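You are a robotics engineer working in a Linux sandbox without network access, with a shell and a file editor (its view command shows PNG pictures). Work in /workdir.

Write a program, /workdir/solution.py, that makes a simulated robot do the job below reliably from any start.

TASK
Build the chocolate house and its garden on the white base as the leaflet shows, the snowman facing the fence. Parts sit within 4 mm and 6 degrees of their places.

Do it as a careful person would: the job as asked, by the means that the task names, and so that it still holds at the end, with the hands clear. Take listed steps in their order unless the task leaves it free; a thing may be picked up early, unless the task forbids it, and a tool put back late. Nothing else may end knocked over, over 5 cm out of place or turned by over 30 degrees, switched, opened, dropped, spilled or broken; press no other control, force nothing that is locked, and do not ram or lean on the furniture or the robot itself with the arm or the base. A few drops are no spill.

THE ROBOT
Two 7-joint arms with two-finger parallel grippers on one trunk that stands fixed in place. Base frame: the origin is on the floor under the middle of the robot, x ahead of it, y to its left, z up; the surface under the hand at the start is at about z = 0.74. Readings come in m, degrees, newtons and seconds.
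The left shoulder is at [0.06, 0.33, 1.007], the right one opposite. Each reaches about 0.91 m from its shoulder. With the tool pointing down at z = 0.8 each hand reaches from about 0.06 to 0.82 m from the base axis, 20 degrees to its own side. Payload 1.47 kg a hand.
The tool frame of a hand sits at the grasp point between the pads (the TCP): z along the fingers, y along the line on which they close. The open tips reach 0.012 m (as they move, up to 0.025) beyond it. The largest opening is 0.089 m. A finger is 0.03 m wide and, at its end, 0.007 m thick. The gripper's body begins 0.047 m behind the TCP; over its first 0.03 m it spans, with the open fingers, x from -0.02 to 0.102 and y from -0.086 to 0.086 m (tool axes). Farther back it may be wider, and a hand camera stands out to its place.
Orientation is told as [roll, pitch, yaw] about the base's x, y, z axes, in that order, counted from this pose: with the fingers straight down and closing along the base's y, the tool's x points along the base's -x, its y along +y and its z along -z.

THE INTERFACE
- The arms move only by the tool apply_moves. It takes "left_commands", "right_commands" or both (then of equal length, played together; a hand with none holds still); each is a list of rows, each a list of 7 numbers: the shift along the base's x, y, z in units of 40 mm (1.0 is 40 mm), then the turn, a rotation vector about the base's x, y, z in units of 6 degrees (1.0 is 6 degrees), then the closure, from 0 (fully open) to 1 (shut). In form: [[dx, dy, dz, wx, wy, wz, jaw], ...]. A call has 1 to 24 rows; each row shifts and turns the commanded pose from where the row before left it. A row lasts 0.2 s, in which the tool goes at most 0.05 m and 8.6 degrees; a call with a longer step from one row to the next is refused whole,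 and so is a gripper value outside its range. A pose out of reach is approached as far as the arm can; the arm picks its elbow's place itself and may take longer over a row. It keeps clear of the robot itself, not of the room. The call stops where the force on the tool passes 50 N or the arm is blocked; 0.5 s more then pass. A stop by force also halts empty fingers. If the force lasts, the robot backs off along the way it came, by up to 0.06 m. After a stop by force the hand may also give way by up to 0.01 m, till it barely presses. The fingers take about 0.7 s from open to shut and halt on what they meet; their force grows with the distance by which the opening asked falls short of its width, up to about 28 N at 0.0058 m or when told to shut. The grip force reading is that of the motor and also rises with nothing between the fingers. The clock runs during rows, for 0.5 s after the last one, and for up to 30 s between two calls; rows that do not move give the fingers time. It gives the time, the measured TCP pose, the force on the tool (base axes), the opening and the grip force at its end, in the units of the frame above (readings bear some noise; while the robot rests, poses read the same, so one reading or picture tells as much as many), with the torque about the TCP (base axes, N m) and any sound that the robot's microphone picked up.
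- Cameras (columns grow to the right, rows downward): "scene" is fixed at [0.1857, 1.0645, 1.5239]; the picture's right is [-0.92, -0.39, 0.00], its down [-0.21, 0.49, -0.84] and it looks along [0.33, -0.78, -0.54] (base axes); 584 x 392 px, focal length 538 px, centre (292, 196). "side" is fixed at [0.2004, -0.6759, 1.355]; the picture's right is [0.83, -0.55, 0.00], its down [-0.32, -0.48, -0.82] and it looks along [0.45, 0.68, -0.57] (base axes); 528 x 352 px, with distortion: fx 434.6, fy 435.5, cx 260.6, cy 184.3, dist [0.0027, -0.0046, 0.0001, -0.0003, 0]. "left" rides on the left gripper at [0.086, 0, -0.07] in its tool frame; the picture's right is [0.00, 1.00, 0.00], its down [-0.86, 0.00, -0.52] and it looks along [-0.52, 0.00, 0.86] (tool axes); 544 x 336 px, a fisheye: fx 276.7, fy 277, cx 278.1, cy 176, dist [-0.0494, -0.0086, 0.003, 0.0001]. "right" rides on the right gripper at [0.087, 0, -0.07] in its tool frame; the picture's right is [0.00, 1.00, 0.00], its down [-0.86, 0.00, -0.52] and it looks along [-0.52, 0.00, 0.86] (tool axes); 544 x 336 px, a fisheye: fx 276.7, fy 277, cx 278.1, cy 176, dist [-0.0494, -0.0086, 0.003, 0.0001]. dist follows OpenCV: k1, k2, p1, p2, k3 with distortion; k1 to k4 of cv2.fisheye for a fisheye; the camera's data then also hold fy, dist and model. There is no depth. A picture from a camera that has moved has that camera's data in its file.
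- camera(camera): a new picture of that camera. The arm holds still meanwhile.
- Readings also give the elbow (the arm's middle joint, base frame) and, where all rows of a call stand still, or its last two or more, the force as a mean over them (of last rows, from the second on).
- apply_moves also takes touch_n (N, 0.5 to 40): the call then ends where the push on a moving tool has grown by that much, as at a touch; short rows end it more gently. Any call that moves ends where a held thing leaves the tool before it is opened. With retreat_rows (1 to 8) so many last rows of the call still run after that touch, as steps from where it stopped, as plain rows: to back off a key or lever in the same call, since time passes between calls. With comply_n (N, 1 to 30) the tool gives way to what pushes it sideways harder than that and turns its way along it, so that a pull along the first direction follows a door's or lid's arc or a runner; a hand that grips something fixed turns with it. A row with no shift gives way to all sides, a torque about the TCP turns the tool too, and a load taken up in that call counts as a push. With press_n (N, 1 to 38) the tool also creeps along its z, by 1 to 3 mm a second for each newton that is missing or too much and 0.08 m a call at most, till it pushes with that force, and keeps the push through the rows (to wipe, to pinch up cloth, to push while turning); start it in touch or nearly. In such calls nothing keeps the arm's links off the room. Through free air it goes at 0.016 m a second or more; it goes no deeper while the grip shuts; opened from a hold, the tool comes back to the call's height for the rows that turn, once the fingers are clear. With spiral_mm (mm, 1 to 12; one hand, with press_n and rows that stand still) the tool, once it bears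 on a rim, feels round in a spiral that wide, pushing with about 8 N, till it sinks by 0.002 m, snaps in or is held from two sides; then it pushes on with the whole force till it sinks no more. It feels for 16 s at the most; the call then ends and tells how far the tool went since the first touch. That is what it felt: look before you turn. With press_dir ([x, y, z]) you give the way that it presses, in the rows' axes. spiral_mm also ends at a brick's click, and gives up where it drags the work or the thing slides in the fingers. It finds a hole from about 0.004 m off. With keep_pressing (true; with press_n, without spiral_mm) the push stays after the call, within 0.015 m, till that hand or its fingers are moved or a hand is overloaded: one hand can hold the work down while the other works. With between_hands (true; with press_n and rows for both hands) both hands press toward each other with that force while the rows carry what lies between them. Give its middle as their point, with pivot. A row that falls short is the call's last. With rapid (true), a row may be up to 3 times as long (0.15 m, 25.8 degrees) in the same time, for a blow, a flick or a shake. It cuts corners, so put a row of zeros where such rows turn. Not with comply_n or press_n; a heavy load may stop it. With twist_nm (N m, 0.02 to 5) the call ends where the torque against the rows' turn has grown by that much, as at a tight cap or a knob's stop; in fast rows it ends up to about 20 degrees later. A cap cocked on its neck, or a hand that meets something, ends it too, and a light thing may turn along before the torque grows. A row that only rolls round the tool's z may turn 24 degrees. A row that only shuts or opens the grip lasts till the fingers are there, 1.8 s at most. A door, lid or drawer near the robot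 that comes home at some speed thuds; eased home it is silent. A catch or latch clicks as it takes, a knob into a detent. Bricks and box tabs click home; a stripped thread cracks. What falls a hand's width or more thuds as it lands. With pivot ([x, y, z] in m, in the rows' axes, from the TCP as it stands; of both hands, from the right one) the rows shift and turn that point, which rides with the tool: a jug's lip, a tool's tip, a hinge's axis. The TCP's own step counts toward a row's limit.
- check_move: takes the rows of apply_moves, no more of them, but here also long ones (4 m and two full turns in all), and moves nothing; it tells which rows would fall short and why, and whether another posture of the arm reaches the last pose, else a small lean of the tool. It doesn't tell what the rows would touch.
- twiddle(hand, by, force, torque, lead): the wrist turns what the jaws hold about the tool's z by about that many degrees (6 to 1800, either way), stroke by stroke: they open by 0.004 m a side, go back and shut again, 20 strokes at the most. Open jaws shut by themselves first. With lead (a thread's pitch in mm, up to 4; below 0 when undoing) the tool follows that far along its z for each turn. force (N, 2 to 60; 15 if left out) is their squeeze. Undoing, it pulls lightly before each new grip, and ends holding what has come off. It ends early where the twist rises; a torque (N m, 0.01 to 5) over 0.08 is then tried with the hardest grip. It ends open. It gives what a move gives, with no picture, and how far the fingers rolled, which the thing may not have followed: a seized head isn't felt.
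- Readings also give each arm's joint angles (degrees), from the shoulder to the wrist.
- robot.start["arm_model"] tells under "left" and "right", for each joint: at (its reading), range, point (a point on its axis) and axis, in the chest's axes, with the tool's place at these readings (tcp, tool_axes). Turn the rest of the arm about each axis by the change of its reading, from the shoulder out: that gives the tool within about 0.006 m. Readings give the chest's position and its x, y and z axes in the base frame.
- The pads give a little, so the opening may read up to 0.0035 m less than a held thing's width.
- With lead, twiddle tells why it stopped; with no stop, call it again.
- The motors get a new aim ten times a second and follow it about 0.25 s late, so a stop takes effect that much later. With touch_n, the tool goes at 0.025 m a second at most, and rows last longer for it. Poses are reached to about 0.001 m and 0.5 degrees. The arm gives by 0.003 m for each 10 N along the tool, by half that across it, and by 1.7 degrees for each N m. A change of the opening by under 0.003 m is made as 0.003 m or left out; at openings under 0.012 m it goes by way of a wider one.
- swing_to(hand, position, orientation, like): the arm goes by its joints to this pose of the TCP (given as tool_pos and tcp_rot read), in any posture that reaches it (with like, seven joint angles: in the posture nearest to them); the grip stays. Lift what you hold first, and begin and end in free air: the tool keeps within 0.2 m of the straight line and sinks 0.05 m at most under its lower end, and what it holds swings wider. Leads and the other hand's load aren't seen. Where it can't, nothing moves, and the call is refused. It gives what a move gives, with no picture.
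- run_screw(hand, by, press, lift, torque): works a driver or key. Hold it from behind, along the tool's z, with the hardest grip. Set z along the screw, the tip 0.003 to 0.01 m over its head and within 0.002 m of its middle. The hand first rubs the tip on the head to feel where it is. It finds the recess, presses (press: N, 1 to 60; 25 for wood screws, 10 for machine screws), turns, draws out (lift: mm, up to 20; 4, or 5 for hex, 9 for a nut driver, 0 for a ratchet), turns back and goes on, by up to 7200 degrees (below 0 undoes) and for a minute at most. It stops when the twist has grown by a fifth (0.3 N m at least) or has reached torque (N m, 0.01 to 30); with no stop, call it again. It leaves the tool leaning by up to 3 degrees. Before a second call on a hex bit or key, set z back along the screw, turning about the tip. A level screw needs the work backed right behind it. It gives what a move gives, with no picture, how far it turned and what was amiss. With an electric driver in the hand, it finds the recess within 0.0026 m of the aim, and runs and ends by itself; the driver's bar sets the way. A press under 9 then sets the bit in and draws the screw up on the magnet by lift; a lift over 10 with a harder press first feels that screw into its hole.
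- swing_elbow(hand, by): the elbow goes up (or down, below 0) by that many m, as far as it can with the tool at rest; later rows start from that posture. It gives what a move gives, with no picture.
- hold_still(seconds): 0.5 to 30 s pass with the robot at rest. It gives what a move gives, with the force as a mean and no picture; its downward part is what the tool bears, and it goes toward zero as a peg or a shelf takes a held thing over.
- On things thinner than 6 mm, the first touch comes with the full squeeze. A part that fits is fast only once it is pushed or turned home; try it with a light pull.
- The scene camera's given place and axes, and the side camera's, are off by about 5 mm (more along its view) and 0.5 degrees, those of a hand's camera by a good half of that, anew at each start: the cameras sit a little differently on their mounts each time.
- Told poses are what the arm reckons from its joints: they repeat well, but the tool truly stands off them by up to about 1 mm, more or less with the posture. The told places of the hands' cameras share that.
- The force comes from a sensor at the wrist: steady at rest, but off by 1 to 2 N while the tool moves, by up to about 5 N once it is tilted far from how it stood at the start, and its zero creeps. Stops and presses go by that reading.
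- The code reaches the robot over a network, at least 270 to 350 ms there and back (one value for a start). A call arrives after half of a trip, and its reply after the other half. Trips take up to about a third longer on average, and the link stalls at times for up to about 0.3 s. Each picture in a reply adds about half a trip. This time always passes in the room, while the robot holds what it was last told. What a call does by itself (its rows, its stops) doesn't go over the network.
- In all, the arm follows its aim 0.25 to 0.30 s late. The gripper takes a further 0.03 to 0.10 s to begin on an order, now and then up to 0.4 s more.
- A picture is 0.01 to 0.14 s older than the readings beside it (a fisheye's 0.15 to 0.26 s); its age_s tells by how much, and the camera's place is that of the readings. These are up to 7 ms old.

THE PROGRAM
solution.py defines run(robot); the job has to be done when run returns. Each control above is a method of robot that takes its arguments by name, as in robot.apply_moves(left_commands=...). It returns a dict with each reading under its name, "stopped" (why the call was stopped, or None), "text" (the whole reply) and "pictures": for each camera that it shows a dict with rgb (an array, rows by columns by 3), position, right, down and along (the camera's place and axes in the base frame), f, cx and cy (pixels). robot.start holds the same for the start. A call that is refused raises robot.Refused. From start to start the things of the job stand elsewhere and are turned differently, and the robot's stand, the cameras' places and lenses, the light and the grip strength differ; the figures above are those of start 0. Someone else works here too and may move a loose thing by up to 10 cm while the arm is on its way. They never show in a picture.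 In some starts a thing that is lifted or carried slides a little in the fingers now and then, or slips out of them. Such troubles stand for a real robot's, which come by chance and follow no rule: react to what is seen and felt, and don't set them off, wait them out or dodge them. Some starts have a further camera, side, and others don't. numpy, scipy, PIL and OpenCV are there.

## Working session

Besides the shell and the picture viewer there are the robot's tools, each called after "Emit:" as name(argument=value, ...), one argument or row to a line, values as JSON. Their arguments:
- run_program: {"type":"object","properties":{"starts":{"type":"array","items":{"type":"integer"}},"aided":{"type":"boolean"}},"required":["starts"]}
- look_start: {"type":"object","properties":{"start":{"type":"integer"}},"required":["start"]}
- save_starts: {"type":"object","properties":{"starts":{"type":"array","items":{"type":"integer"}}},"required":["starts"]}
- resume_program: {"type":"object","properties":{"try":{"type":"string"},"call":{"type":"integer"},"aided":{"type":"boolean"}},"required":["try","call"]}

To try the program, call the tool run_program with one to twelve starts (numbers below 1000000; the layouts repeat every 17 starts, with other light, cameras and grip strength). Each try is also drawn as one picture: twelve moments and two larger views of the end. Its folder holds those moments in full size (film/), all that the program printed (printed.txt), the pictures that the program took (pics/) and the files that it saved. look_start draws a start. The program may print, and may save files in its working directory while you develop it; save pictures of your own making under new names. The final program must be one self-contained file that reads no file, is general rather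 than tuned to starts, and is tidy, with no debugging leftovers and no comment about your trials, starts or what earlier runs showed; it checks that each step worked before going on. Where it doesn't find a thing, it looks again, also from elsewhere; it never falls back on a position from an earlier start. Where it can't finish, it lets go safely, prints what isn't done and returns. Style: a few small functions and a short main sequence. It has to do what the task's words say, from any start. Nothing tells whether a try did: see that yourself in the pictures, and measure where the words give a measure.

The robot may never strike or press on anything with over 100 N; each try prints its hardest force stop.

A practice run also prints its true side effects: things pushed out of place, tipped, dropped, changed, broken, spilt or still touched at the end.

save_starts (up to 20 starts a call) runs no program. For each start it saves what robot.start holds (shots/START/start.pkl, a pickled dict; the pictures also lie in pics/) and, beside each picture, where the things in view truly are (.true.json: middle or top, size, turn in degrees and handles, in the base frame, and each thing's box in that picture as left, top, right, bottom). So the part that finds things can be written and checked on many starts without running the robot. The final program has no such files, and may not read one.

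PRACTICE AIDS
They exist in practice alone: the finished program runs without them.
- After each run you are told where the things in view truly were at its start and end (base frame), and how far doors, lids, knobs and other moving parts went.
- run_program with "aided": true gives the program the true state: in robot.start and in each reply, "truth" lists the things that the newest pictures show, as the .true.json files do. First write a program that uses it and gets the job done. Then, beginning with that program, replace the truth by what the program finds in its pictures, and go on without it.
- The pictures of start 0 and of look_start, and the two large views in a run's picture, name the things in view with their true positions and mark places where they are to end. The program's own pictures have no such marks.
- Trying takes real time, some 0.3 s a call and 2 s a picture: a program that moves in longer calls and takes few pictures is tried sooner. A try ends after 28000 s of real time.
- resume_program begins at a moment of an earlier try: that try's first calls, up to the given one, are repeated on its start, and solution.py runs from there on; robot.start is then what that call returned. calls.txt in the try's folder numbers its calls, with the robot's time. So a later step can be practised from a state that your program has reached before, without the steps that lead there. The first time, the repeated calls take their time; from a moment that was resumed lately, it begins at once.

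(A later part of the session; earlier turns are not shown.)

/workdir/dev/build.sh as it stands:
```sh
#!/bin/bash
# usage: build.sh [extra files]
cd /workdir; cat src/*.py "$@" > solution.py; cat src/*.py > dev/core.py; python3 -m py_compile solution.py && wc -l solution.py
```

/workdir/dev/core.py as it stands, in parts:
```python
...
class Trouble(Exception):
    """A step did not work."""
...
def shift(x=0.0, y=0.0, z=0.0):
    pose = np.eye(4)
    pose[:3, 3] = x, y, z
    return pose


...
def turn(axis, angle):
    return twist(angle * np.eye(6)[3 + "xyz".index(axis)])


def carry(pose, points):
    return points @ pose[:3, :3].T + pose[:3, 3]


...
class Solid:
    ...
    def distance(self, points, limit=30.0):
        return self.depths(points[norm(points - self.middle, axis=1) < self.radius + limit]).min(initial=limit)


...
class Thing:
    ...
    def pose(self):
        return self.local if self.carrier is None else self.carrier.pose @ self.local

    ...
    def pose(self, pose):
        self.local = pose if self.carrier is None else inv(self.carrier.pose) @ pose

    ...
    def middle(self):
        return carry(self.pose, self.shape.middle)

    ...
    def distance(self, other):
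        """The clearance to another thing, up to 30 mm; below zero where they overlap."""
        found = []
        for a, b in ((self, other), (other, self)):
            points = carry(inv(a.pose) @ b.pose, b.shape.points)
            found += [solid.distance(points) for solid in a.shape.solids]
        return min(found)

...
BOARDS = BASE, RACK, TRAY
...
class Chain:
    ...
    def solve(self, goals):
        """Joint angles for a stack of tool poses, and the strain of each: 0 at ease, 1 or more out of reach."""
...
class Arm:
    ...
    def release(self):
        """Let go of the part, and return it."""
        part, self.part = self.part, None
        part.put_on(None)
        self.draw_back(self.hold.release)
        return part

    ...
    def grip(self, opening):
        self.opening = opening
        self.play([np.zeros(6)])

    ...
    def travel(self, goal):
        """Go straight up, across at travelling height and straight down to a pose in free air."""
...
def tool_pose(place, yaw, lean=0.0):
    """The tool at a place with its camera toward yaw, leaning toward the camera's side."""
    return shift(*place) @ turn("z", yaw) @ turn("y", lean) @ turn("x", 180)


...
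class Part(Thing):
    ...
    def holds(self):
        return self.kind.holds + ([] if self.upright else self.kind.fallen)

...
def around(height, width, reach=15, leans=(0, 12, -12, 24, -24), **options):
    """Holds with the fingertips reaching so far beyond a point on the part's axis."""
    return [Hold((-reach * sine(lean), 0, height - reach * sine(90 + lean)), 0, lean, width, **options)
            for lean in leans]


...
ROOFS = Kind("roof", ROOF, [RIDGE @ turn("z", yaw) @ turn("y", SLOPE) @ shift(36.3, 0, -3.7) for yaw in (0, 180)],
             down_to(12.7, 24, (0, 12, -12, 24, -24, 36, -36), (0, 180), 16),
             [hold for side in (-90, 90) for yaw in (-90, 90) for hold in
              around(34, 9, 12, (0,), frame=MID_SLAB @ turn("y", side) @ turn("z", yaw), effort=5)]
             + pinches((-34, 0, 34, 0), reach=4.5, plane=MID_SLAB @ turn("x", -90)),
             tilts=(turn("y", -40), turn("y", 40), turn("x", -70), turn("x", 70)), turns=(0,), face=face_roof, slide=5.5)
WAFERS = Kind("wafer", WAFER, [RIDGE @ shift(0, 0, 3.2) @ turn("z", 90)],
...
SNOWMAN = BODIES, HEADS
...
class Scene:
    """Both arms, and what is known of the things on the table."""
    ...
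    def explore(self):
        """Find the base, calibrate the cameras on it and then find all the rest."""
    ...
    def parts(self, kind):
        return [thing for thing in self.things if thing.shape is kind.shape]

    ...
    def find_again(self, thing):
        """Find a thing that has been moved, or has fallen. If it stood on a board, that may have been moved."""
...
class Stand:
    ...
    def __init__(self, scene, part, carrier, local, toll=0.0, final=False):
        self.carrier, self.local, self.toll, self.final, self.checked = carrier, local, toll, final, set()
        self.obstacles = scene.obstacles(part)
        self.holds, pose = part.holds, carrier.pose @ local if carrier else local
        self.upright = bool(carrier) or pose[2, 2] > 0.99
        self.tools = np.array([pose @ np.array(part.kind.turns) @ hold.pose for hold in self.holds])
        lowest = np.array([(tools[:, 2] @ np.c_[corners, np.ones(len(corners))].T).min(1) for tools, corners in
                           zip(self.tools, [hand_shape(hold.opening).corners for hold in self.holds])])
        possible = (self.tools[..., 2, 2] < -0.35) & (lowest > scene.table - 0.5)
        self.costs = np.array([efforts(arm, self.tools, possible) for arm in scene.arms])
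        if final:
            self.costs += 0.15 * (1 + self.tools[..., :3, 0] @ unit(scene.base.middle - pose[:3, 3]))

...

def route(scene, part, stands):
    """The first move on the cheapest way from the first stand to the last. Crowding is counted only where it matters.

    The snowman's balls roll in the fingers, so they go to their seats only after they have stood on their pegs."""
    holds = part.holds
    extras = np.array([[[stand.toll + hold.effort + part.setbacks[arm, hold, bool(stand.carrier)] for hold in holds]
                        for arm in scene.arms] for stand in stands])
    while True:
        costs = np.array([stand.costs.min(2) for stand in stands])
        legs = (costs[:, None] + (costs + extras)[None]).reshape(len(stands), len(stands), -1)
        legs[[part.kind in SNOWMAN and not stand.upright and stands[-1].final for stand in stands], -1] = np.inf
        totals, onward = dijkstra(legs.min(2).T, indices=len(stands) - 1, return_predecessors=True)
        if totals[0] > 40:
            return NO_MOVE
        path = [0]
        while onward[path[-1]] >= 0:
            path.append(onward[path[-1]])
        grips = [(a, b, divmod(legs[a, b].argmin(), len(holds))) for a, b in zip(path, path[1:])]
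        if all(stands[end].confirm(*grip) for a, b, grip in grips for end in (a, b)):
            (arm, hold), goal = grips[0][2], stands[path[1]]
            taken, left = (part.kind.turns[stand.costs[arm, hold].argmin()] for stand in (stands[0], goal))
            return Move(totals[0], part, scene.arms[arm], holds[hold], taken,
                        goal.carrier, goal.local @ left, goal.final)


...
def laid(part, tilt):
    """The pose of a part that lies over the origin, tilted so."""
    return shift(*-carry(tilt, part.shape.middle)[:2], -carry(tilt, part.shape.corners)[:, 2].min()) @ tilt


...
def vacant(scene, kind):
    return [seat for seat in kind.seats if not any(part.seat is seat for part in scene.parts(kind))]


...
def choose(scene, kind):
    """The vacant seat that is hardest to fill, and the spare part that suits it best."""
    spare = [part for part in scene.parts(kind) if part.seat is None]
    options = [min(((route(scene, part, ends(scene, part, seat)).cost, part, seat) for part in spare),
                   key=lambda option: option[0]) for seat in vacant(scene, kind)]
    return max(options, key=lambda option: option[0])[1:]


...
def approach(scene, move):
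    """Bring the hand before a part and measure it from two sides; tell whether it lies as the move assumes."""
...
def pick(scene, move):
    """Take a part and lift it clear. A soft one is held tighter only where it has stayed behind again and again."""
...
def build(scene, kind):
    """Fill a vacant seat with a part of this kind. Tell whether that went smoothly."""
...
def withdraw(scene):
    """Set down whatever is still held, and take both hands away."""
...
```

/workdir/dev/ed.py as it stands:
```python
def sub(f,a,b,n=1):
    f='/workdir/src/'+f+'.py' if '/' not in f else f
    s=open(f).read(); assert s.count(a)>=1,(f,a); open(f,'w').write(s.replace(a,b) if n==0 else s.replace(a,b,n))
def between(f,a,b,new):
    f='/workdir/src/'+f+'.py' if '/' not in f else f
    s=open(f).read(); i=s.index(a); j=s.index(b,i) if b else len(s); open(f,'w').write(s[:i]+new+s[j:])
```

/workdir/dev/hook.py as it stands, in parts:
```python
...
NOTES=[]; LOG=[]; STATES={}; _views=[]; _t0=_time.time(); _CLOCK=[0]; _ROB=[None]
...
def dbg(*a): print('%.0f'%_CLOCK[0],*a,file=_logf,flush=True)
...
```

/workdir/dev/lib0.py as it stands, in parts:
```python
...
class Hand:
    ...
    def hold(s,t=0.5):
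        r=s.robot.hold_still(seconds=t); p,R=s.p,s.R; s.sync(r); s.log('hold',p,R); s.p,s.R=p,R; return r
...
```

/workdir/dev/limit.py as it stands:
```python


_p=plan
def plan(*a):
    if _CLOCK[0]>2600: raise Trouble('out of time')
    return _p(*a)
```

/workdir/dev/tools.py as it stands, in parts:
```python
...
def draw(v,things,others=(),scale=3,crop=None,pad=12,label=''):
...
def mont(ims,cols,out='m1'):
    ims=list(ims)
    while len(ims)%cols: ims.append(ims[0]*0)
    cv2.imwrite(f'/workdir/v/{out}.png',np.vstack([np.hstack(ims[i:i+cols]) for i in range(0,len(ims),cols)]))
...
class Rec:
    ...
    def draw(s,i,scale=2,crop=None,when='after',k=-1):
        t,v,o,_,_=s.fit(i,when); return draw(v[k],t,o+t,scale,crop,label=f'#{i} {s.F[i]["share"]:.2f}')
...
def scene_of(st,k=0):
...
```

```bash
cd /workdir; cat > dev/e1.py <<'E'
from ed import *
sub('e_parts','''             tilts=(turn("y", -40), turn("y", 40), turn("x", -70), turn("x", 70)), turns=(0,), face=face_roof, slide=5.5)''','''             tilts=(turn("y", -40), turn("y", 40), turn("x", -70), turn("x", 70), turn("y", 162)),
             turns=(0,), face=face_roof, slide=5.5)''')
E
dev/py dev/e1.py; dev/build.sh dev/hook.py dev/limit.py
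cat > dev/t_a.py <<'E'
from tools import *
rng=np.random.default_rng(0); out=collections.Counter()
for run in ('025_start37','025_start40','025_start45','025_start48'):
  R=Rec(run); st=[s for l,s in R.d['states'].values() if l=='roof'][0]
  for k in range(8):
    sc=scene_of(st); part=sc.parts(ROOFS)[0]; part.upright=False
    while 1:
        part.pose=shift(rng.uniform(380,780),rng.uniform(-330,330),sc.table)@turn('z',rng.uniform(0,360))@laid(part,turn('y',rng.choice([162,-162,140,-140])))
        if all(part.distance(o)>1 for o in sc.things if o is not part) and not any(abs(carry(inv(b.pose),part.middle)[:2]/b.shape.corners.max(0)[:2]).max()<1 for b in sc.boards): break
    t0=time.time(); m=plan(sc,part,vacant(sc,ROOFS)[0])
    print(run[-2:],part.middle.round(),part.pose[2,:3],'room %.0f'%min(part.distance(o) for o in sc.things if o is not part),'plan %.1f'%m.cost,m.arm and (m.arm.side,part.holds.index(m.hold),m.final,m.seat[2,:3]),'%.0fs'%(time.time()-t0),flush=True)
E
dev/py dev/t_a.py
```

```text
1924 solution.py
37 [533. 328. 758.] [-0.64  0.   -0.77] room 16 plan inf None 9s
37 [713. 189. 758.] [ 0.64  0.   -0.77] room 30 plan 14.4 ('right', 16, False, array([0.64, 0.  , 0.77])) 8s
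37 [757. -89. 755.] [-0.31  0.   -0.95] room 13 plan inf None 7s
37 [ 767. -320.  755.] [-0.31  0.   -0.95] room 30 plan inf None 6s
37 [ 763. -232.  758.] [ 0.64  0.   -0.77] room 20 plan inf None 7s
37 [736. 213. 755.] [ 0.31  0.   -0.95] room 8 plan inf None 7s
37 [673.  75. 755.] [-0.31  0.   -0.95] room 13 plan inf None 8s
37 [ 668. -319.  755.] [-0.31  0.   -0.95] room 28 plan inf None 8s
40 [ 605. -159.  758.] [ 0.64  0.   -0.77] room 5 plan inf None 6s
40 [705. 111. 758.] [-0.64  0.   -0.77] room 30 plan inf None 7s
40 [679. 238. 758.] [ 0.64  0.   -0.77] room 18 plan 13.8 ('left', 17, False, array([0.64, 0.  , 0.77])) 8s
40 [383. 180. 758.] [-0.64  0.   -0.77] room 5 plan 6.6 ('left', 15, True, array([-0.6,  0. ,  0.8])) 8s
40 [728.  88. 755.] [-0.31  0.   -0.95] room 17 plan inf None 7s
40 [696. 197. 758.] [-0.64  0.   -0.77] room 11 plan 6.6 ('left', 15, True, array([-0.6,  0. ,  0.8])) 7s
40 [678. 232. 755.] [-0.31  0.   -0.95] room 7 plan inf None 7s
40 [662. 212. 755.] [-0.31  0.   -0.95] room 21 plan inf None 7s
45 [409. -16. 754.] [ 0.31  0.   -0.95] room 30 plan inf None 9s
45 [431. 149. 758.] [ 0.64  0.   -0.77] room 8 plan 11.8 ('left', 16, False, array([0.64, 0.  , 0.77])) 7s
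45 [ 740. -273.  754.] [-0.31  0.   -0.95] room 4 plan inf None 7s
45 [450. 115. 754.] [ 0.31  0.   -0.95] room 9 plan inf None 7s
45 [ 390. -222.  758.] [-0.64  0.   -0.77] room 27 plan 11.7 ('right', 14, False, array([-0.64,  0.  ,  0.77])) 7s
45 [385. 141. 758.] [-0.64  0.   -0.77] room 30 plan 6.5 ('left', 15, True, array([-0.6,  0. ,  0.8])) 7s
45 [ 435. -124.  758.] [-0.64  0.   -0.77] room 20 plan 12.3 ('right', 15, False, array([-0.64,  0.  ,  0.77])) 7s
45 [ 409. -318.  754.] [ 0.31  0.   -0.95] room 20 plan inf None 8s
48 [709. -72. 758.] [-0.64  0.   -0.77] room 26 plan 13.0 ('right', 15, False, array([-0.64,  0.  ,  0.77])) 10s
48 [ 382. -117.  755.] [-0.31  0.   -0.95] room 30 plan inf None 8s
48 [716.  -9. 758.] [-0.64  0.   -0.77] room 23 plan inf None 8s
48 [708. -67. 755.] [-0.31  0.   -0.95] room 1 plan inf None 8s
48 [774. -48. 758.] [-0.64  0.   -0.77] room 11 plan inf None 7s
48 [730. 292. 755.] [-0.31  0.   -0.95] room 4 plan inf None 6s
48 [385. -11. 758.] [ 0.64  0.   -0.77] room 30 plan 13.8 ('right', 17, False, array([0.64, 0.  , 0.77])) 7s
48 [754. -40. 755.] [-0.31  0.   -0.95] room 15 plan inf None 7s
```

```bash
cd /workdir; cat > dev/e1.py <<'E'
from ed import *
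sub('e_parts','around(34, 9, 12, (0,), frame','around(34, 9, 12, (0, 30, -30), frame')
sub('g_plan','''        self.upright = bool(carrier) or pose[2, 2] > 0.99
''','''        self.upright = bool(carrier) or pose[2, 2] > 0.99
        self.topples = part.kind is ROOFS and toll > 0 and 0 < pose[2, 2] < 0.99
''')
sub('g_plan','''    The snowman's balls roll in the fingers, so they go to their seats only after they have stood on their pegs."""''','''    The snowman's balls roll in the fingers, so they go to their seats only after they have stood on their pegs.
    A roof that is let go on one edge, face up, falls flat and is then easy to take."""''')
sub('g_plan','''        totals, onward =''','''        legs[[stand.topples for stand in stands], -1] = 1
        totals, onward =''')
E
dev/py dev/e1.py; dev/build.sh dev/hook.py dev/limit.py; dev/py dev/t_a.py
```

```text
1927 solution.py
37 [533. 328. 758.] [-0.64  0.   -0.77] room 16 plan inf None 11s
37 [713. 189. 758.] [ 0.64  0.   -0.77] room 30 plan 13.8 ('right', 16, False, array([0.64, 0.  , 0.77])) 7s
37 [757. -89. 755.] [-0.31  0.   -0.95] room 13 plan inf None 8s
37 [ 767. -320.  755.] [-0.31  0.   -0.95] room 30 plan 10.8 ('right', 35, False, array([ 0.  , -0.94,  0.34])) 7s
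37 [ 763. -232.  758.] [ 0.64  0.   -0.77] room 20 plan inf None 7s
37 [736. 213. 755.] [ 0.31  0.   -0.95] room 8 plan 9.6 ('left', 32, False, array([0.  , 0.94, 0.34])) 14s
37 [673.  75. 755.] [-0.31  0.   -0.95] room 13 plan 9.6 ('left', 32, False, array([0.  , 0.94, 0.34])) 14s
37 [ 668. -319.  755.] [-0.31  0.   -0.95] room 28 plan 12.2 ('right', 35, False, array([ 0.  , -0.94,  0.34])) 8s
40 [ 605. -159.  758.] [ 0.64  0.   -0.77] room 5 plan inf None 8s
40 [705. 111. 758.] [-0.64  0.   -0.77] room 30 plan inf None 8s
40 [679. 238. 758.] [ 0.64  0.   -0.77] room 18 plan 13.0 ('left', 17, False, array([0.64, 0.  , 0.77])) 7s
40 [383. 180. 758.] [-0.64  0.   -0.77] room 5 plan 6.6 ('left', 15, True, array([-0.6,  0. ,  0.8])) 7s
40 [728.  88. 755.] [-0.31  0.   -0.95] room 17 plan inf None 7s
40 [696. 197. 758.] [-0.64  0.   -0.77] room 11 plan 6.6 ('left', 15, True, array([-0.6,  0. ,  0.8])) 7s
40 [678. 232. 755.] [-0.31  0.   -0.95] room 7 plan 16.3 ('left', 18, False, array([-0.31,  0.  , -0.95])) 7s
40 [662. 212. 755.] [-0.31  0.   -0.95] room 21 plan 9.5 ('left', 23, False, array([ 0.  , -0.94,  0.34])) 7s
45 [409. -16. 754.] [ 0.31  0.   -0.95] room 30 plan 9.4 ('right', 23, False, array([ 0.  , -0.94,  0.34])) 7s
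45 [431. 149. 758.] [ 0.64  0.   -0.77] room 8 plan 12.1 ('left', 16, False, array([0.64, 0.  , 0.77])) 6s
45 [ 740. -273.  754.] [-0.31  0.   -0.95] room 4 plan inf None 7s
45 [450. 115. 754.] [ 0.31  0.   -0.95] room 9 plan 9.6 ('left', 32, False, array([0.  , 0.94, 0.34])) 7s
45 [ 390. -222.  758.] [-0.64  0.   -0.77] room 27 plan 12.1 ('right', 14, False, array([-0.64,  0.  ,  0.77])) 7s
45 [385. 141. 758.] [-0.64  0.   -0.77] room 30 plan 6.5 ('left', 15, True, array([-0.6,  0. ,  0.8])) 6s
45 [ 435. -124.  758.] [-0.64  0.   -0.77] room 20 plan 12.7 ('right', 15, False, array([-0.64,  0.  ,  0.77])) 6s
45 [ 409. -318.  754.] [ 0.31  0.   -0.95] room 20 plan 9.4 ('right', 32, False, array([0.  , 0.94, 0.34])) 6s
48 [709. -72. 758.] [-0.64  0.   -0.77] room 26 plan 12.9 ('right', 15, False, array([-0.64,  0.  ,  0.77])) 7s
48 [ 382. -117.  755.] [-0.31  0.   -0.95] room 30 plan 10.0 ('right', 32, False, array([0.  , 0.94, 0.34])) 6s
48 [716.  -9. 758.] [-0.64  0.   -0.77] room 23 plan inf None 6s
48 [708. -67. 755.] [-0.31  0.   -0.95] room 1 plan 11.7 ('left', 32, False, array([0.  , 0.94, 0.34])) 6s
48 [774. -48. 758.] [-0.64  0.   -0.77] room 11 plan inf None 6s
48 [730. 292. 755.] [-0.31  0.   -0.95] room 4 plan inf None 7s
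48 [385. -11. 758.] [ 0.64  0.   -0.77] room 30 plan 13.2 ('right', 16, False, array([0.64, 0.  , 0.77])) 6s
48 [754. -40. 755.] [-0.31  0.   -0.95] room 15 plan 16.9 ('left', 29, False, array([-0.31,  0.  , -0.95])) 6s
```

```bash
cd /workdir; sed -i 's/around(34, 9, 12, (0, 30, -30), frame/around(34, 9, 9, (0, 30, -30), frame/' src/e_parts.py; dev/build.sh dev/hook.py dev/limit.py; sed -i 's/^rng=np/print(len(ROOFS.fallen)); rng=np/' dev/t_a.py; dev/py dev/t_a.py | grep -e "0.77\] room" -e '^[0-9]*$'
```

```text
1927 solution.py
30
37 [533. 328. 758.] [-0.64  0.   -0.77] room 16 plan 8.5 ('left', 19, True, array([-0.6,  0. ,  0.8])) 7s
37 [713. 189. 758.] [ 0.64  0.   -0.77] room 30 plan 12.6 ('left', 22, False, array([0.64, 0.  , 0.77])) 7s
37 [ 763. -232.  758.] [ 0.64  0.   -0.77] room 20 plan 14.0 ('right', 21, False, array([0.64, 0.  , 0.77])) 12s
40 [ 605. -159.  758.] [ 0.64  0.   -0.77] room 5 plan inf None 14s
40 [705. 111. 758.] [-0.64  0.   -0.77] room 30 plan inf None 12s
40 [679. 238. 758.] [ 0.64  0.   -0.77] room 18 plan 12.6 ('left', 22, False, array([0.64, 0.  , 0.77])) 13s
40 [383. 180. 758.] [-0.64  0.   -0.77] room 5 plan 6.7 ('left', 17, True, array([-0.6,  0. ,  0.8])) 13s
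40 [696. 197. 758.] [-0.64  0.   -0.77] room 11 plan 6.7 ('left', 17, True, array([-0.6,  0. ,  0.8])) 12s
45 [431. 149. 758.] [ 0.64  0.   -0.77] room 8 plan 12.1 ('left', 20, False, array([0.64, 0.  , 0.77])) 10s
45 [ 390. -222.  758.] [-0.64  0.   -0.77] room 27 plan 7.0 ('right', 19, True, array([-0.6,  0. ,  0.8])) 7s
45 [385. 141. 758.] [-0.64  0.   -0.77] room 30 plan 6.5 ('left', 17, True, array([-0.6,  0. ,  0.8])) 9s
45 [ 435. -124.  758.] [-0.64  0.   -0.77] room 20 plan 12.6 ('right', 16, False, array([-0.64,  0.  ,  0.77])) 7s
48 [709. -72. 758.] [-0.64  0.   -0.77] room 26 plan 12.8 ('right', 16, False, array([-0.64,  0.  ,  0.77])) 10s
48 [716.  -9. 758.] [-0.64  0.   -0.77] room 23 plan inf None 7s
48 [774. -48. 758.] [-0.64  0.   -0.77] room 11 plan inf None 8s
48 [385. -11. 758.] [ 0.64  0.   -0.77] room 30 plan 12.6 ('right', 21, False, array([0.64, 0.  , 0.77])) 11s
```

```bash
cd /workdir; cat > dev/e1.py <<'E'
from ed import *
sub('g_plan','''        self.upright = bool(carrier) or pose[2, 2] > 0.99
        self.topples = part.kind is ROOFS and toll > 0 and 0 < pose[2, 2] < 0.99
''','''        self.upright, self.face_up = bool(carrier) or pose[2, 2] > 0.99, pose[2, 2] > 0.3
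''')
between('g_plan','def route(','    holds = part.holds','''def last_leg(part, stand):
    """Bounds on the cost of going from a stand straight to the seat.

    The snowman's balls roll in the fingers, so they go to their seats only after they have stood on their pegs.
    A roof that lies face down doesn't show its eave. Let go face up on one edge, it falls flat and is easy to take."""
    if (part.kind in SNOWMAN and not stand.upright) or (part.kind is ROOFS and not stand.face_up):
        return np.inf, np.inf
    return 0, 1 if part.kind is ROOFS and stand.toll and not stand.upright else np.inf


def route(scene, part, stands):
    """The first move on the cheapest way from the first stand to the last. Crowding counts only where it matters."""
''')
sub('g_plan','''        legs[[part.kind in SNOWMAN and not stand.upright and stands[-1].final for stand in stands], -1] = np.inf
        legs[[stand.topples for stand in stands], -1] = 1
''','''        if stands[-1].final:
            legs[:, -1] = [leg.clip(*last_leg(part, stand)) for leg, stand in zip(legs[:, -1], stands)]
''')
E
dev/py dev/e1.py; dev/build.sh dev/hook.py dev/limit.py; awk 'length>120{print FILENAME": "FNR}' src/*.py
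cat > dev/x_roof.py <<'E'


def experiment(R):
    rng=np.random.default_rng(int(abs(R.start['left_tool_pos'][0]*1e4+R.start['right_tool_pos'][1]*1e7))+1)
    sc=Scene(R); sc.explore(); G=globals(); plan0=G['plan']
    class Done(Exception): pass
    for k in range(3):
        part,seat=choose(sc,ROOFS); part.setbacks.clear()
        try:
            for _ in range(3):
                move=plan0(sc,part,seat)
                if approach(sc,move): pick(sc,move); break
            arm=move.arm
            for _ in range(200):
                spot=np.array([rng.uniform(400,720),rng.uniform(-300,300),0])
                goal=tool_pose(spot+(0,0,rng.uniform(900,1000)),rng.uniform(0,360),rng.choice([-1,1])*rng.uniform(35,65))
                if arm.chain.solve([goal])[1][0]<.5 and all(norm((t.middle-spot)[:2])>90 for t in sc.things if t.shape not in BOARDS and t is not part): break
            arm.travel(goal); dbg('DROP',part.middle); NOTES.append('\n DROP')
            arm.grip(move.hold.opening); R.hold_still(seconds=1.0)
            sc.find_again(arm.release()); NOTES.append('up%.2f'%part.pose[2,2]); t0=_CLOCK[0]
            def plan(*a):
                m=plan0(*a)
                if m.final and not m.arm.part: raise Done()
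                if _CLOCK[0]>t0+700: raise Trouble('out of time')
                return m
            G['plan']=plan; choose0=G['choose']; G['choose']=lambda *a:(part,seat)
            try: build(sc,ROOFS)
            except Done: NOTES.append('OK %d up%.2f'%(_CLOCK[0]-t0,part.pose[2,2]))
            finally: G['plan']=plan0; G['choose']=choose0
        except Trouble as e: NOTES.append('FAIL '+str(e)); break
    withdraw(sc)
E
dev/build.sh dev/hook.py dev/x_roof.py
```

```text
1933 solution.py
1958 solution.py
```

Emit:
run_program(
  starts=[0,2,5,7,9,14],
)

```text
start 0: the program ran to its end; ended at 1205 s after 409 calls; force stops 0; side effects: house roof on the floor; picture: runs/029_start0/film.png
truly, at the start (base frame, m): snow base middle [0.586, 0.114, 0.748], turned -95.0 degrees; gable wall middle [0.588, 0.344, 0.796], turned -91.0 degrees; gable wall middle [0.546, 0.345, 0.796], turned -91.0 degrees; side wall middle [0.504, 0.345, 0.776], turned -91.0 degrees; side wall middle [0.462, 0.346, 0.776], turned -91.0 degrees; door slab middle [0.42, 0.346, 0.774], turned -91.0 degrees; fir tree middle [0.686, -0.099, 0.79], turned -90.0 degrees; fir tree middle [0.687, -0.193, 0.79], turned -90.0 degrees; fence panel middle [0.642, -0.1, 0.766], turned -90.0 degrees; fence panel middle [0.643, -0.194, 0.766], turned -90.0 degrees; roof slab middle [0.767, -0.052, 0.755], turned 180.0 degrees; candy stick middle [0.59, -0.075, 0.776], turned -90.0 degrees; roof slab middle [0.763, 0.105, 0.755], turned -161.0 degrees; candy stick middle [0.59, -0.121, 0.776], turned -90.0 degrees; wafer roll middle [0.532, -0.147, 0.762], turned 0.0 degrees; snowman body middle [0.758, -0.299, 0.759], turned 118.0 degrees
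truly, at the end (base frame, m): snow base middle [0.586, 0.114, 0.748], turned -95.0 degrees; gable wall middle [0.588, 0.344, 0.796], turned -91.0 degrees; gable wall middle [0.546, 0.345, 0.796], turned -91.0 degrees; side wall middle [0.504, 0.345, 0.776], turned -91.0 degrees; side wall middle [0.462, 0.346, 0.776], turned -91.0 degrees; door slab middle [0.42, 0.346, 0.774], turned -91.0 degrees; fir tree middle [0.686, -0.099, 0.79], turned -90.0 degrees; fir tree middle [0.687, -0.193, 0.79], turned -90.0 degrees; fence panel middle [0.642, -0.1, 0.766], turned -90.0 degrees; fence panel middle [0.643, -0.194, 0.766], turned -90.0 degrees; roof slab middle [-0.048, 0.79, 0.012], turned 144.0 degrees; candy stick middle [0.59, -0.075, 0.776], turned -90.0 degrees; roof slab middle [0.763, 0.105, 0.755], turned -161.0 degrees; candy stick middle [0.59, -0.121, 0.776], turned -90.0 degrees; wafer roll middle [0.532, -0.147, 0.762], turned 0.0 degrees; snowman body middle [0.758, -0.299, 0.759], turned 118.0 degrees

 DROP o o o up-0.85 drag <411 drag: roof lost> o o o o <770 pick: roof wasn't caught> <809 pick: roof wasn't caught> <933 approach: roof lost> o o o <1168 build: of time> FAIL out of time
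calls 409 pics 108 sim 1204 real 1883 cpu 425

start 2: the program ran to its end; ended at 412 s after 160 calls; force stops 0; side effects: none; picture: runs/029_start2/film.png
truly, at the start (base frame, m): snow base middle [0.561, 0.106, 0.748], turned -90.0 degrees; gable wall middle [0.565, 0.372, 0.796], turned -100.0 degrees; gable wall middle [0.524, 0.379, 0.796], turned -100.0 degrees; side wall middle [0.482, 0.387, 0.776], turned -100.0 degrees; side wall middle [0.441, 0.394, 0.776], turned -100.0 degrees; door slab middle [0.4, 0.401, 0.774], turned -100.0 degrees; fir tree middle [0.567, -0.099, 0.79], turned -91.0 degrees; fir tree middle [0.564, -0.193, 0.79], turned -91.0 degrees; fence panel middle [0.523, -0.098, 0.766], turned -91.0 degrees; fence panel middle [0.52, -0.192, 0.766], turned -91.0 degrees; roof slab middle [0.716, 0.026, 0.755], turned 179.0 degrees; candy stick middle [0.471, -0.072, 0.776], turned -91.0 degrees; roof slab middle [0.361, 0.14, 0.755], turned -3.0 degrees; candy stick middle [0.47, -0.118, 0.776], turned -91.0 degrees; wafer roll middle [0.411, -0.142, 0.762], turned -1.0 degrees; snowman body middle [0.686, -0.138, 0.759], turned -59.0 degrees
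truly, at the end (base frame, m): snow base middle [0.561, 0.106, 0.748], turned -90.0 degrees; gable wall middle [0.565, 0.372, 0.796], turned -100.0 degrees; gable wall middle [0.524, 0.379, 0.796], turned -100.0 degrees; side wall middle [0.482, 0.387, 0.776], turned -100.0 degrees; side wall middle [0.441, 0.394, 0.776], turned -100.0 degrees; door slab middle [0.4, 0.401, 0.774], turned -100.0 degrees; fir tree middle [0.567, -0.099, 0.79], turned -91.0 degrees; fir tree middle [0.564, -0.193, 0.79], turned -91.0 degrees; fence panel middle [0.523, -0.098, 0.766], turned -91.0 degrees; fence panel middle [0.52, -0.192, 0.766], turned -91.0 degrees; roof slab middle [0.716, 0.026, 0.755], turned 179.0 degrees; candy stick middle [0.471, -0.072, 0.776], turned -91.0 degrees; roof slab middle [0.426, 0.241, 0.755], turned -21.0 degrees; candy stick middle [0.47, -0.118, 0.776], turned -91.0 degrees; wafer roll middle [0.411, -0.142, 0.762], turned -1.0 degrees; snowman body middle [0.686, -0.138, 0.759], turned -59.0 degrees
o 
 DROP o o up1.00 OK 0 up1.00 <406 line: roof lost> FAIL the roof is not where it was
calls 160 pics 38 sim 411 real 653 cpu 102

start 5: the program ran to its end; ended at 615 s after 259 calls; force stops 0; side effects: none; picture: runs/029_start5/film.png
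truly, at the start (base frame, m): snow base middle [0.4, 0.122, 0.748], turned 4.0 degrees; gable wall middle [0.677, 0.394, 0.796], turned -80.0 degrees; gable wall middle [0.636, 0.386, 0.796], turned -80.0 degrees; side wall middle [0.594, 0.379, 0.776], turned -80.0 degrees; side wall middle [0.553, 0.372, 0.776], turned -80.0 degrees; door slab middle [0.512, 0.364, 0.774], turned -80.0 degrees; fir tree middle [0.649, -0.118, 0.79], turned -90.0 degrees; fir tree middle [0.649, -0.212, 0.79], turned -90.0 degrees; fence panel middle [0.605, -0.118, 0.766], turned -90.0 degrees; fence panel middle [0.605, -0.212, 0.766], turned -90.0 degrees; roof slab middle [0.66, 0.015, 0.755], turned -173.0 degrees; candy stick middle [0.553, -0.093, 0.776], turned -90.0 degrees; roof slab middle [0.696, 0.207, 0.755], turned -170.0 degrees; candy stick middle [0.553, -0.139, 0.776], turned -90.0 degrees; wafer roll middle [0.495, -0.165, 0.762], turned 0.0 degrees; snowman body middle [0.387, -0.048, 0.759], turned 117.0 degrees
truly, at the end (base frame, m): snow base middle [0.335, 0.077, 0.748], turned 4.0 degrees; gable wall middle [0.677, 0.394, 0.796], turned -80.0 degrees; gable wall middle [0.636, 0.386, 0.796], turned -80.0 degrees; side wall middle [0.594, 0.379, 0.776], turned -80.0 degrees; side wall middle [0.553, 0.372, 0.776], turned -80.0 degrees; door slab middle [0.512, 0.364, 0.774], turned -80.0 degrees; fir tree middle [0.649, -0.118, 0.79], turned -90.0 degrees; fir tree middle [0.649, -0.212, 0.79], turned -90.0 degrees; fence panel middle [0.605, -0.118, 0.766], turned -90.0 degrees; fence panel middle [0.605, -0.212, 0.766], turned -90.0 degrees; roof slab middle [0.582, 0.061, 0.755], turned -90.0 degrees; candy stick middle [0.553, -0.093, 0.776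], turned -90.0 degrees; roof slab middle [0.696, 0.207, 0.755], turned -170.0 degrees; candy stick middle [0.553, -0.139, 0.776], turned -90.0 degrees; wafer roll middle [0.495, -0.165, 0.762], turned 0.0 degrees; snowman body middle [0.387, -0.048, 0.759], turned 117.0 degrees
<33 calibrate: base lost> 
 DROP o up0.97 OK 0 up0.97 
 DROP o o up1.00 OK 0 up1.00 
 DROP o o up1.00 ^roofR1 OK 73 up1.00
calls 258 pics 61 sim 615 real 947 cpu 145

start 7: the program ran to its end; ended at 1310 s after 455 calls; force stops 0; side effects: none; picture: runs/029_start7/film.png
truly, at the start (base frame, m): snow base middle [0.455, 0.027, 0.748], turned 12.0 degrees; gable wall middle [0.529, 0.34, 0.796], turned -53.0 degrees; gable wall middle [0.495, 0.315, 0.796], turned -53.0 degrees; side wall middle [0.462, 0.29, 0.776], turned -53.0 degrees; side wall middle [0.428, 0.264, 0.776], turned -53.0 degrees; door slab middle [0.395, 0.239, 0.774], turned -53.0 degrees; fir tree middle [0.649, -0.168, 0.79], turned -90.0 degrees; fir tree middle [0.649, -0.262, 0.79], turned -90.0 degrees; fence panel middle [0.605, -0.168, 0.766], turned -90.0 degrees; fence panel middle [0.605, -0.262, 0.766], turned -90.0 degrees; roof slab middle [0.714, -0.005, 0.755], turned 176.0 degrees; candy stick middle [0.553, -0.143, 0.776], turned -90.0 degrees; roof slab middle [0.697, 0.173, 0.755], turned -163.0 degrees; candy stick middle [0.553, -0.189, 0.776], turned -90.0 degrees; wafer roll middle [0.495, -0.215, 0.762], turned 0.0 degrees; snowman body middle [0.41, -0.141, 0.759], turned -56.0 degrees
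truly, at the end (base frame, m): snow base middle [0.455, 0.027, 0.748], turned 12.0 degrees; gable wall middle [0.529, 0.34, 0.796], turned -53.0 degrees; gable wall middle [0.495, 0.315, 0.796], turned -53.0 degrees; side wall middle [0.462, 0.29, 0.776], turned -53.0 degrees; side wall middle [0.428, 0.264, 0.776], turned -53.0 degrees; door slab middle [0.395, 0.239, 0.774], turned -53.0 degrees; fir tree middle [0.649, -0.168, 0.79], turned -90.0 degrees; fir tree middle [0.649, -0.262, 0.79], turned -90.0 degrees; fence panel middle [0.605, -0.168, 0.766], turned -90.0 degrees; fence panel middle [0.605, -0.262, 0.766], turned -90.0 degrees; roof slab middle [0.71, -0.007, 0.755], turned 175.0 degrees; candy stick middle [0.553, -0.143, 0.776], turned -90.0 degrees; roof slab middle [0.762, 0.171, 0.752], turned 1.0 degrees; candy stick middle [0.553, -0.189, 0.776], turned -90.0 degrees; wafer roll middle [0.495, -0.215, 0.762], turned 0.0 degrees; snowman body middle [0.41, -0.141, 0.759], turned -56.0 degrees

 DROP o up1.00 OK 0 up1.00 
 DROP o up1.00 OK 0 up1.00 
 DROP o o up-0.95 drag <560 drag: roof lost> o o o drag <793 drag: roof lost> o o o drag <1090 drag: roof lost> o o drag <1210 drag: roof lost> o o <1282 build: of time> FAIL out of time
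calls 455 pics 106 sim 1310 real 1966 cpu 377

start 9: the program ran to its end; ended at 594 s after 234 calls; force stops 0; side effects: none; picture: runs/029_start9/film.png
truly, at the start (base frame, m): snow base middle [0.445, -0.016, 0.748], turned -161.0 degrees; gable wall middle [0.643, 0.276, 0.796], turned -88.0 degrees; gable wall middle [0.601, 0.275, 0.796], turned -88.0 degrees; side wall middle [0.559, 0.274, 0.776], turned -88.0 degrees; side wall middle [0.517, 0.272, 0.776], turned -88.0 degrees; door slab middle [0.475, 0.271, 0.774], turned -88.0 degrees; fir tree middle [0.649, -0.218, 0.79], turned -90.0 degrees; fir tree middle [0.649, -0.312, 0.79], turned -90.0 degrees; fence panel middle [0.605, -0.218, 0.766], turned -90.0 degrees; fence panel middle [0.605, -0.312, 0.766], turned -90.0 degrees; roof slab middle [0.683, -0.055, 0.755], turned -158.0 degrees; candy stick middle [0.553, -0.193, 0.776], turned -90.0 degrees; roof slab middle [0.694, 0.098, 0.755], turned 171.0 degrees; candy stick middle [0.553, -0.239, 0.776], turned -90.0 degrees; wafer roll middle [0.495, -0.265, 0.762], turned 0.0 degrees; snowman body middle [0.538, -0.439, 0.759], turned -147.0 degrees
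truly, at the end (base frame, m): snow base middle [0.445, -0.016, 0.748], turned -161.0 degrees; gable wall middle [0.643, 0.276, 0.796], turned -88.0 degrees; gable wall middle [0.601, 0.275, 0.796], turned -88.0 degrees; side wall middle [0.559, 0.274, 0.776], turned -88.0 degrees; side wall middle [0.517, 0.272, 0.776], turned -88.0 degrees; door slab middle [0.475, 0.271, 0.774], turned -88.0 degrees; fir tree middle [0.649, -0.218, 0.79], turned -90.0 degrees; fir tree middle [0.649, -0.312, 0.79], turned -90.0 degrees; fence panel middle [0.605, -0.218, 0.766], turned -90.0 degrees; fence panel middle [0.605, -0.312, 0.766], turned -90.0 degrees; roof slab middle [0.684, -0.058, 0.755], turned -164.0 degrees; candy stick middle [0.553, -0.193, 0.776], turned -90.0 degrees; roof slab middle [0.75, 0.116, 0.755], turned -1.0 degrees; candy stick middle [0.553, -0.239, 0.776], turned -90.0 degrees; wafer roll middle [0.495, -0.265, 0.762], turned 0.0 degrees; snowman body middle [0.538, -0.439, 0.759], turned -147.0 degrees

 DROP o up0.98 OK 0 up0.98 
 DROP o o up0.92 OK 0 up0.92 
 DROP o up0.70 OK 0 up0.70
calls 232 pics 56 sim 594 real 977 cpu 158

start 14: the program ran to its end; ended at 1317 s after 447 calls; force stops 0; side effects: none; picture: runs/029_start14/film.png
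truly, at the start (base frame, m): snow base middle [0.579, 0.043, 0.748], turned -90.0 degrees; gable wall middle [0.63, 0.278, 0.796], turned -94.0 degrees; gable wall middle [0.588, 0.281, 0.796], turned -94.0 degrees; side wall middle [0.546, 0.285, 0.776], turned -94.0 degrees; side wall middle [0.505, 0.288, 0.776], turned -94.0 degrees; door slab middle [0.463, 0.291, 0.774], turned -94.0 degrees; fir tree middle [0.657, -0.203, 0.79], turned -94.0 degrees; fir tree middle [0.651, -0.297, 0.79], turned -94.0 degrees; fence panel middle [0.613, -0.2, 0.766], turned -94.0 degrees; fence panel middle [0.607, -0.294, 0.766], turned -94.0 degrees; roof slab middle [0.754, -0.095, 0.755], turned -166.0 degrees; candy stick middle [0.562, -0.172, 0.776], turned -94.0 degrees; roof slab middle [0.764, 0.192, 0.755], turned 1.0 degrees; candy stick middle [0.559, -0.218, 0.776], turned -94.0 degrees; wafer roll middle [0.5, -0.24, 0.762], turned -4.0 degrees; snowman body middle [0.407, 0.078, 0.759], turned 36.0 degrees
truly, at the end (base frame, m): snow base middle [0.579, 0.043, 0.748], turned -90.0 degrees; gable wall middle [0.63, 0.278, 0.796], turned -94.0 degrees; gable wall middle [0.588, 0.282, 0.796], turned -94.0 degrees; side wall middle [0.544, 0.286, 0.777], turned -94.0 degrees; side wall middle [0.505, 0.288, 0.776], turned -94.0 degrees; door slab middle [0.463, 0.291, 0.774], turned -94.0 degrees; fir tree middle [0.659, -0.215, 0.791], turned -95.0 degrees; fir tree middle [0.651, -0.297, 0.79], turned -94.0 degrees; fence panel middle [0.613, -0.201, 0.766], turned -94.0 degrees; fence panel middle [0.607, -0.294, 0.766], turned -94.0 degrees; roof slab middle [0.662, -0.132, 0.752], turned -94.0 degrees; candy stick middle [0.562, -0.172, 0.776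], turned -94.0 degrees; roof slab middle [0.764, 0.192, 0.755], turned 1.0 degrees; candy stick middle [0.559, -0.218, 0.776], turned -94.0 degrees; wafer roll middle [0.5, -0.24, 0.762], turned -4.0 degrees; snowman body middle [0.407, 0.078, 0.759], turned 36.0 degrees

 DROP o o up-0.99 drag <372 drag: roof lost> o drag <463 drag: roof lost> o drag <555 drag: roof lost> o o drag <682 drag: roof lost> o o drag <809 drag: roof lost> o <903 line: roof lost> o _roofL1 <1019 place: roof lost> o OK 738 up1.00 
 DROP o up1.00 OK 0 up1.00 
 DROP o o up-0.99 OK 36 up1.00
calls 446 pics 87 sim 1317 real 1975 cpu 369
```

```bash
cd /workdir; dev/lg 029_start0 200 1210 | grep -v "truth-held" | sed 's/ truth None//' | head -70; cat > dev/t_a.py <<'E'
from tools import *
import sys
R=Rec(sys.argv[1]); t0,t1=map(float,sys.argv[2:4]); name=sys.argv[4]; ims=[]
best={}
for i,f in enumerate(R.F):
    if f.get('views') and f['after'] and name in f['after'][0][0] and t0<=R.V[max(f['views'])]['t']<=t1:
        k=max(f['views'])
        if k not in best or f['share']>=R.F[best[k]]['share']-.02: best[k]=i
for v,i in best.items():
    im=R.draw(i,1,(272,220),k=0); cv2.putText(im,'t%d up%.2f'%(R.V[v]['t'],R.F[i]['after'][0][2][2,2]),(3,210),0,.5,(0,255,255),1); ims.append(im)
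print(len(ims)); mont(ims[:25],5)
E
cp dev/t_a.py dev/seq.py; dev/py dev/seq.py 029_start0 200 1210 roof
```

```text
216 approach True
223 grips True 23.8 mm 27.8 N
236 DROP [395.43 61.53 969.03]
237 call 101 apply_moves {} heard: thud
239 call 102 hold_still {'seconds': 1.0} heard: thud
243 look round [395.53 61.63 969.23]
269 find roof views [26, 27, 28]
269 look round [545.59 -517.84 798.56]
313 look round [593.14 -580.05 756.32]
354 found roof [581.51 -579.4 769.2 0.34 147.68 -0.1] FALLEN 36.8s
354 BUILD roof after call 147
354 plan NONE
354 DRAG roof
354 way [0. 50. 0.] 0.7704600300000095
412 TROUBLE in drag the roof is not where it was
412 look round [589.8 -529.44 756.1]
440 find roof views [35, 36, 37]
440 look round [251.67 -405.88 760.71]
604 look round [251.43 243.22 782.21]
642 look round [580.61 -601.18 780.77]
693 found roof [243.69 -376.14 778.84 9.17 116.85 0.5] FALLEN 116.2s
693 plan roof right cost 12.10 hold 19 rest lying 12.2s
732 approach False
732 plan roof right cost 12.32 hold 24 rest lying 11.4s
760 approach True
767 grips False 0.0 mm 23.1 N
770 TROUBLE in pick the roof wasn't caught
770 plan roof right cost 12.28 hold 22 rest lying 10.0s
799 approach True
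806 grips False 0.0 mm 22.2 N
810 TROUBLE in pick the roof wasn't caught
810 plan roof right cost 12.73 hold 20 rest lying 9.8s
827 approach False
827 plan roof right cost 11.96 hold 15 rest lying 11.5s
845 approach False
845 plan roof left cost 12.81 hold 21 rest lying 11.7s
869 approach False
869 plan roof right cost 11.96 hold 15 rest lying 10.6s
900 approach False
900 plan roof left cost 12.90 hold 21 rest lying 8.3s
933 TROUBLE in approach the roof is not where it was
933 look round [261.08 -374.21 770.55]
962 find roof views [79, 80, 81]
962 look round [557.08 -616.58 782.03]
1118 look round [577.99 -513.69 798.79]
1168 found roof [243.42 -367.5 778.6 9.38 115.97 0.25] FALLEN 85.5s
1168 plan roof left cost 12.23 hold 18 rest lying 7.2s
1168 TROUBLE in build out of time
36
```

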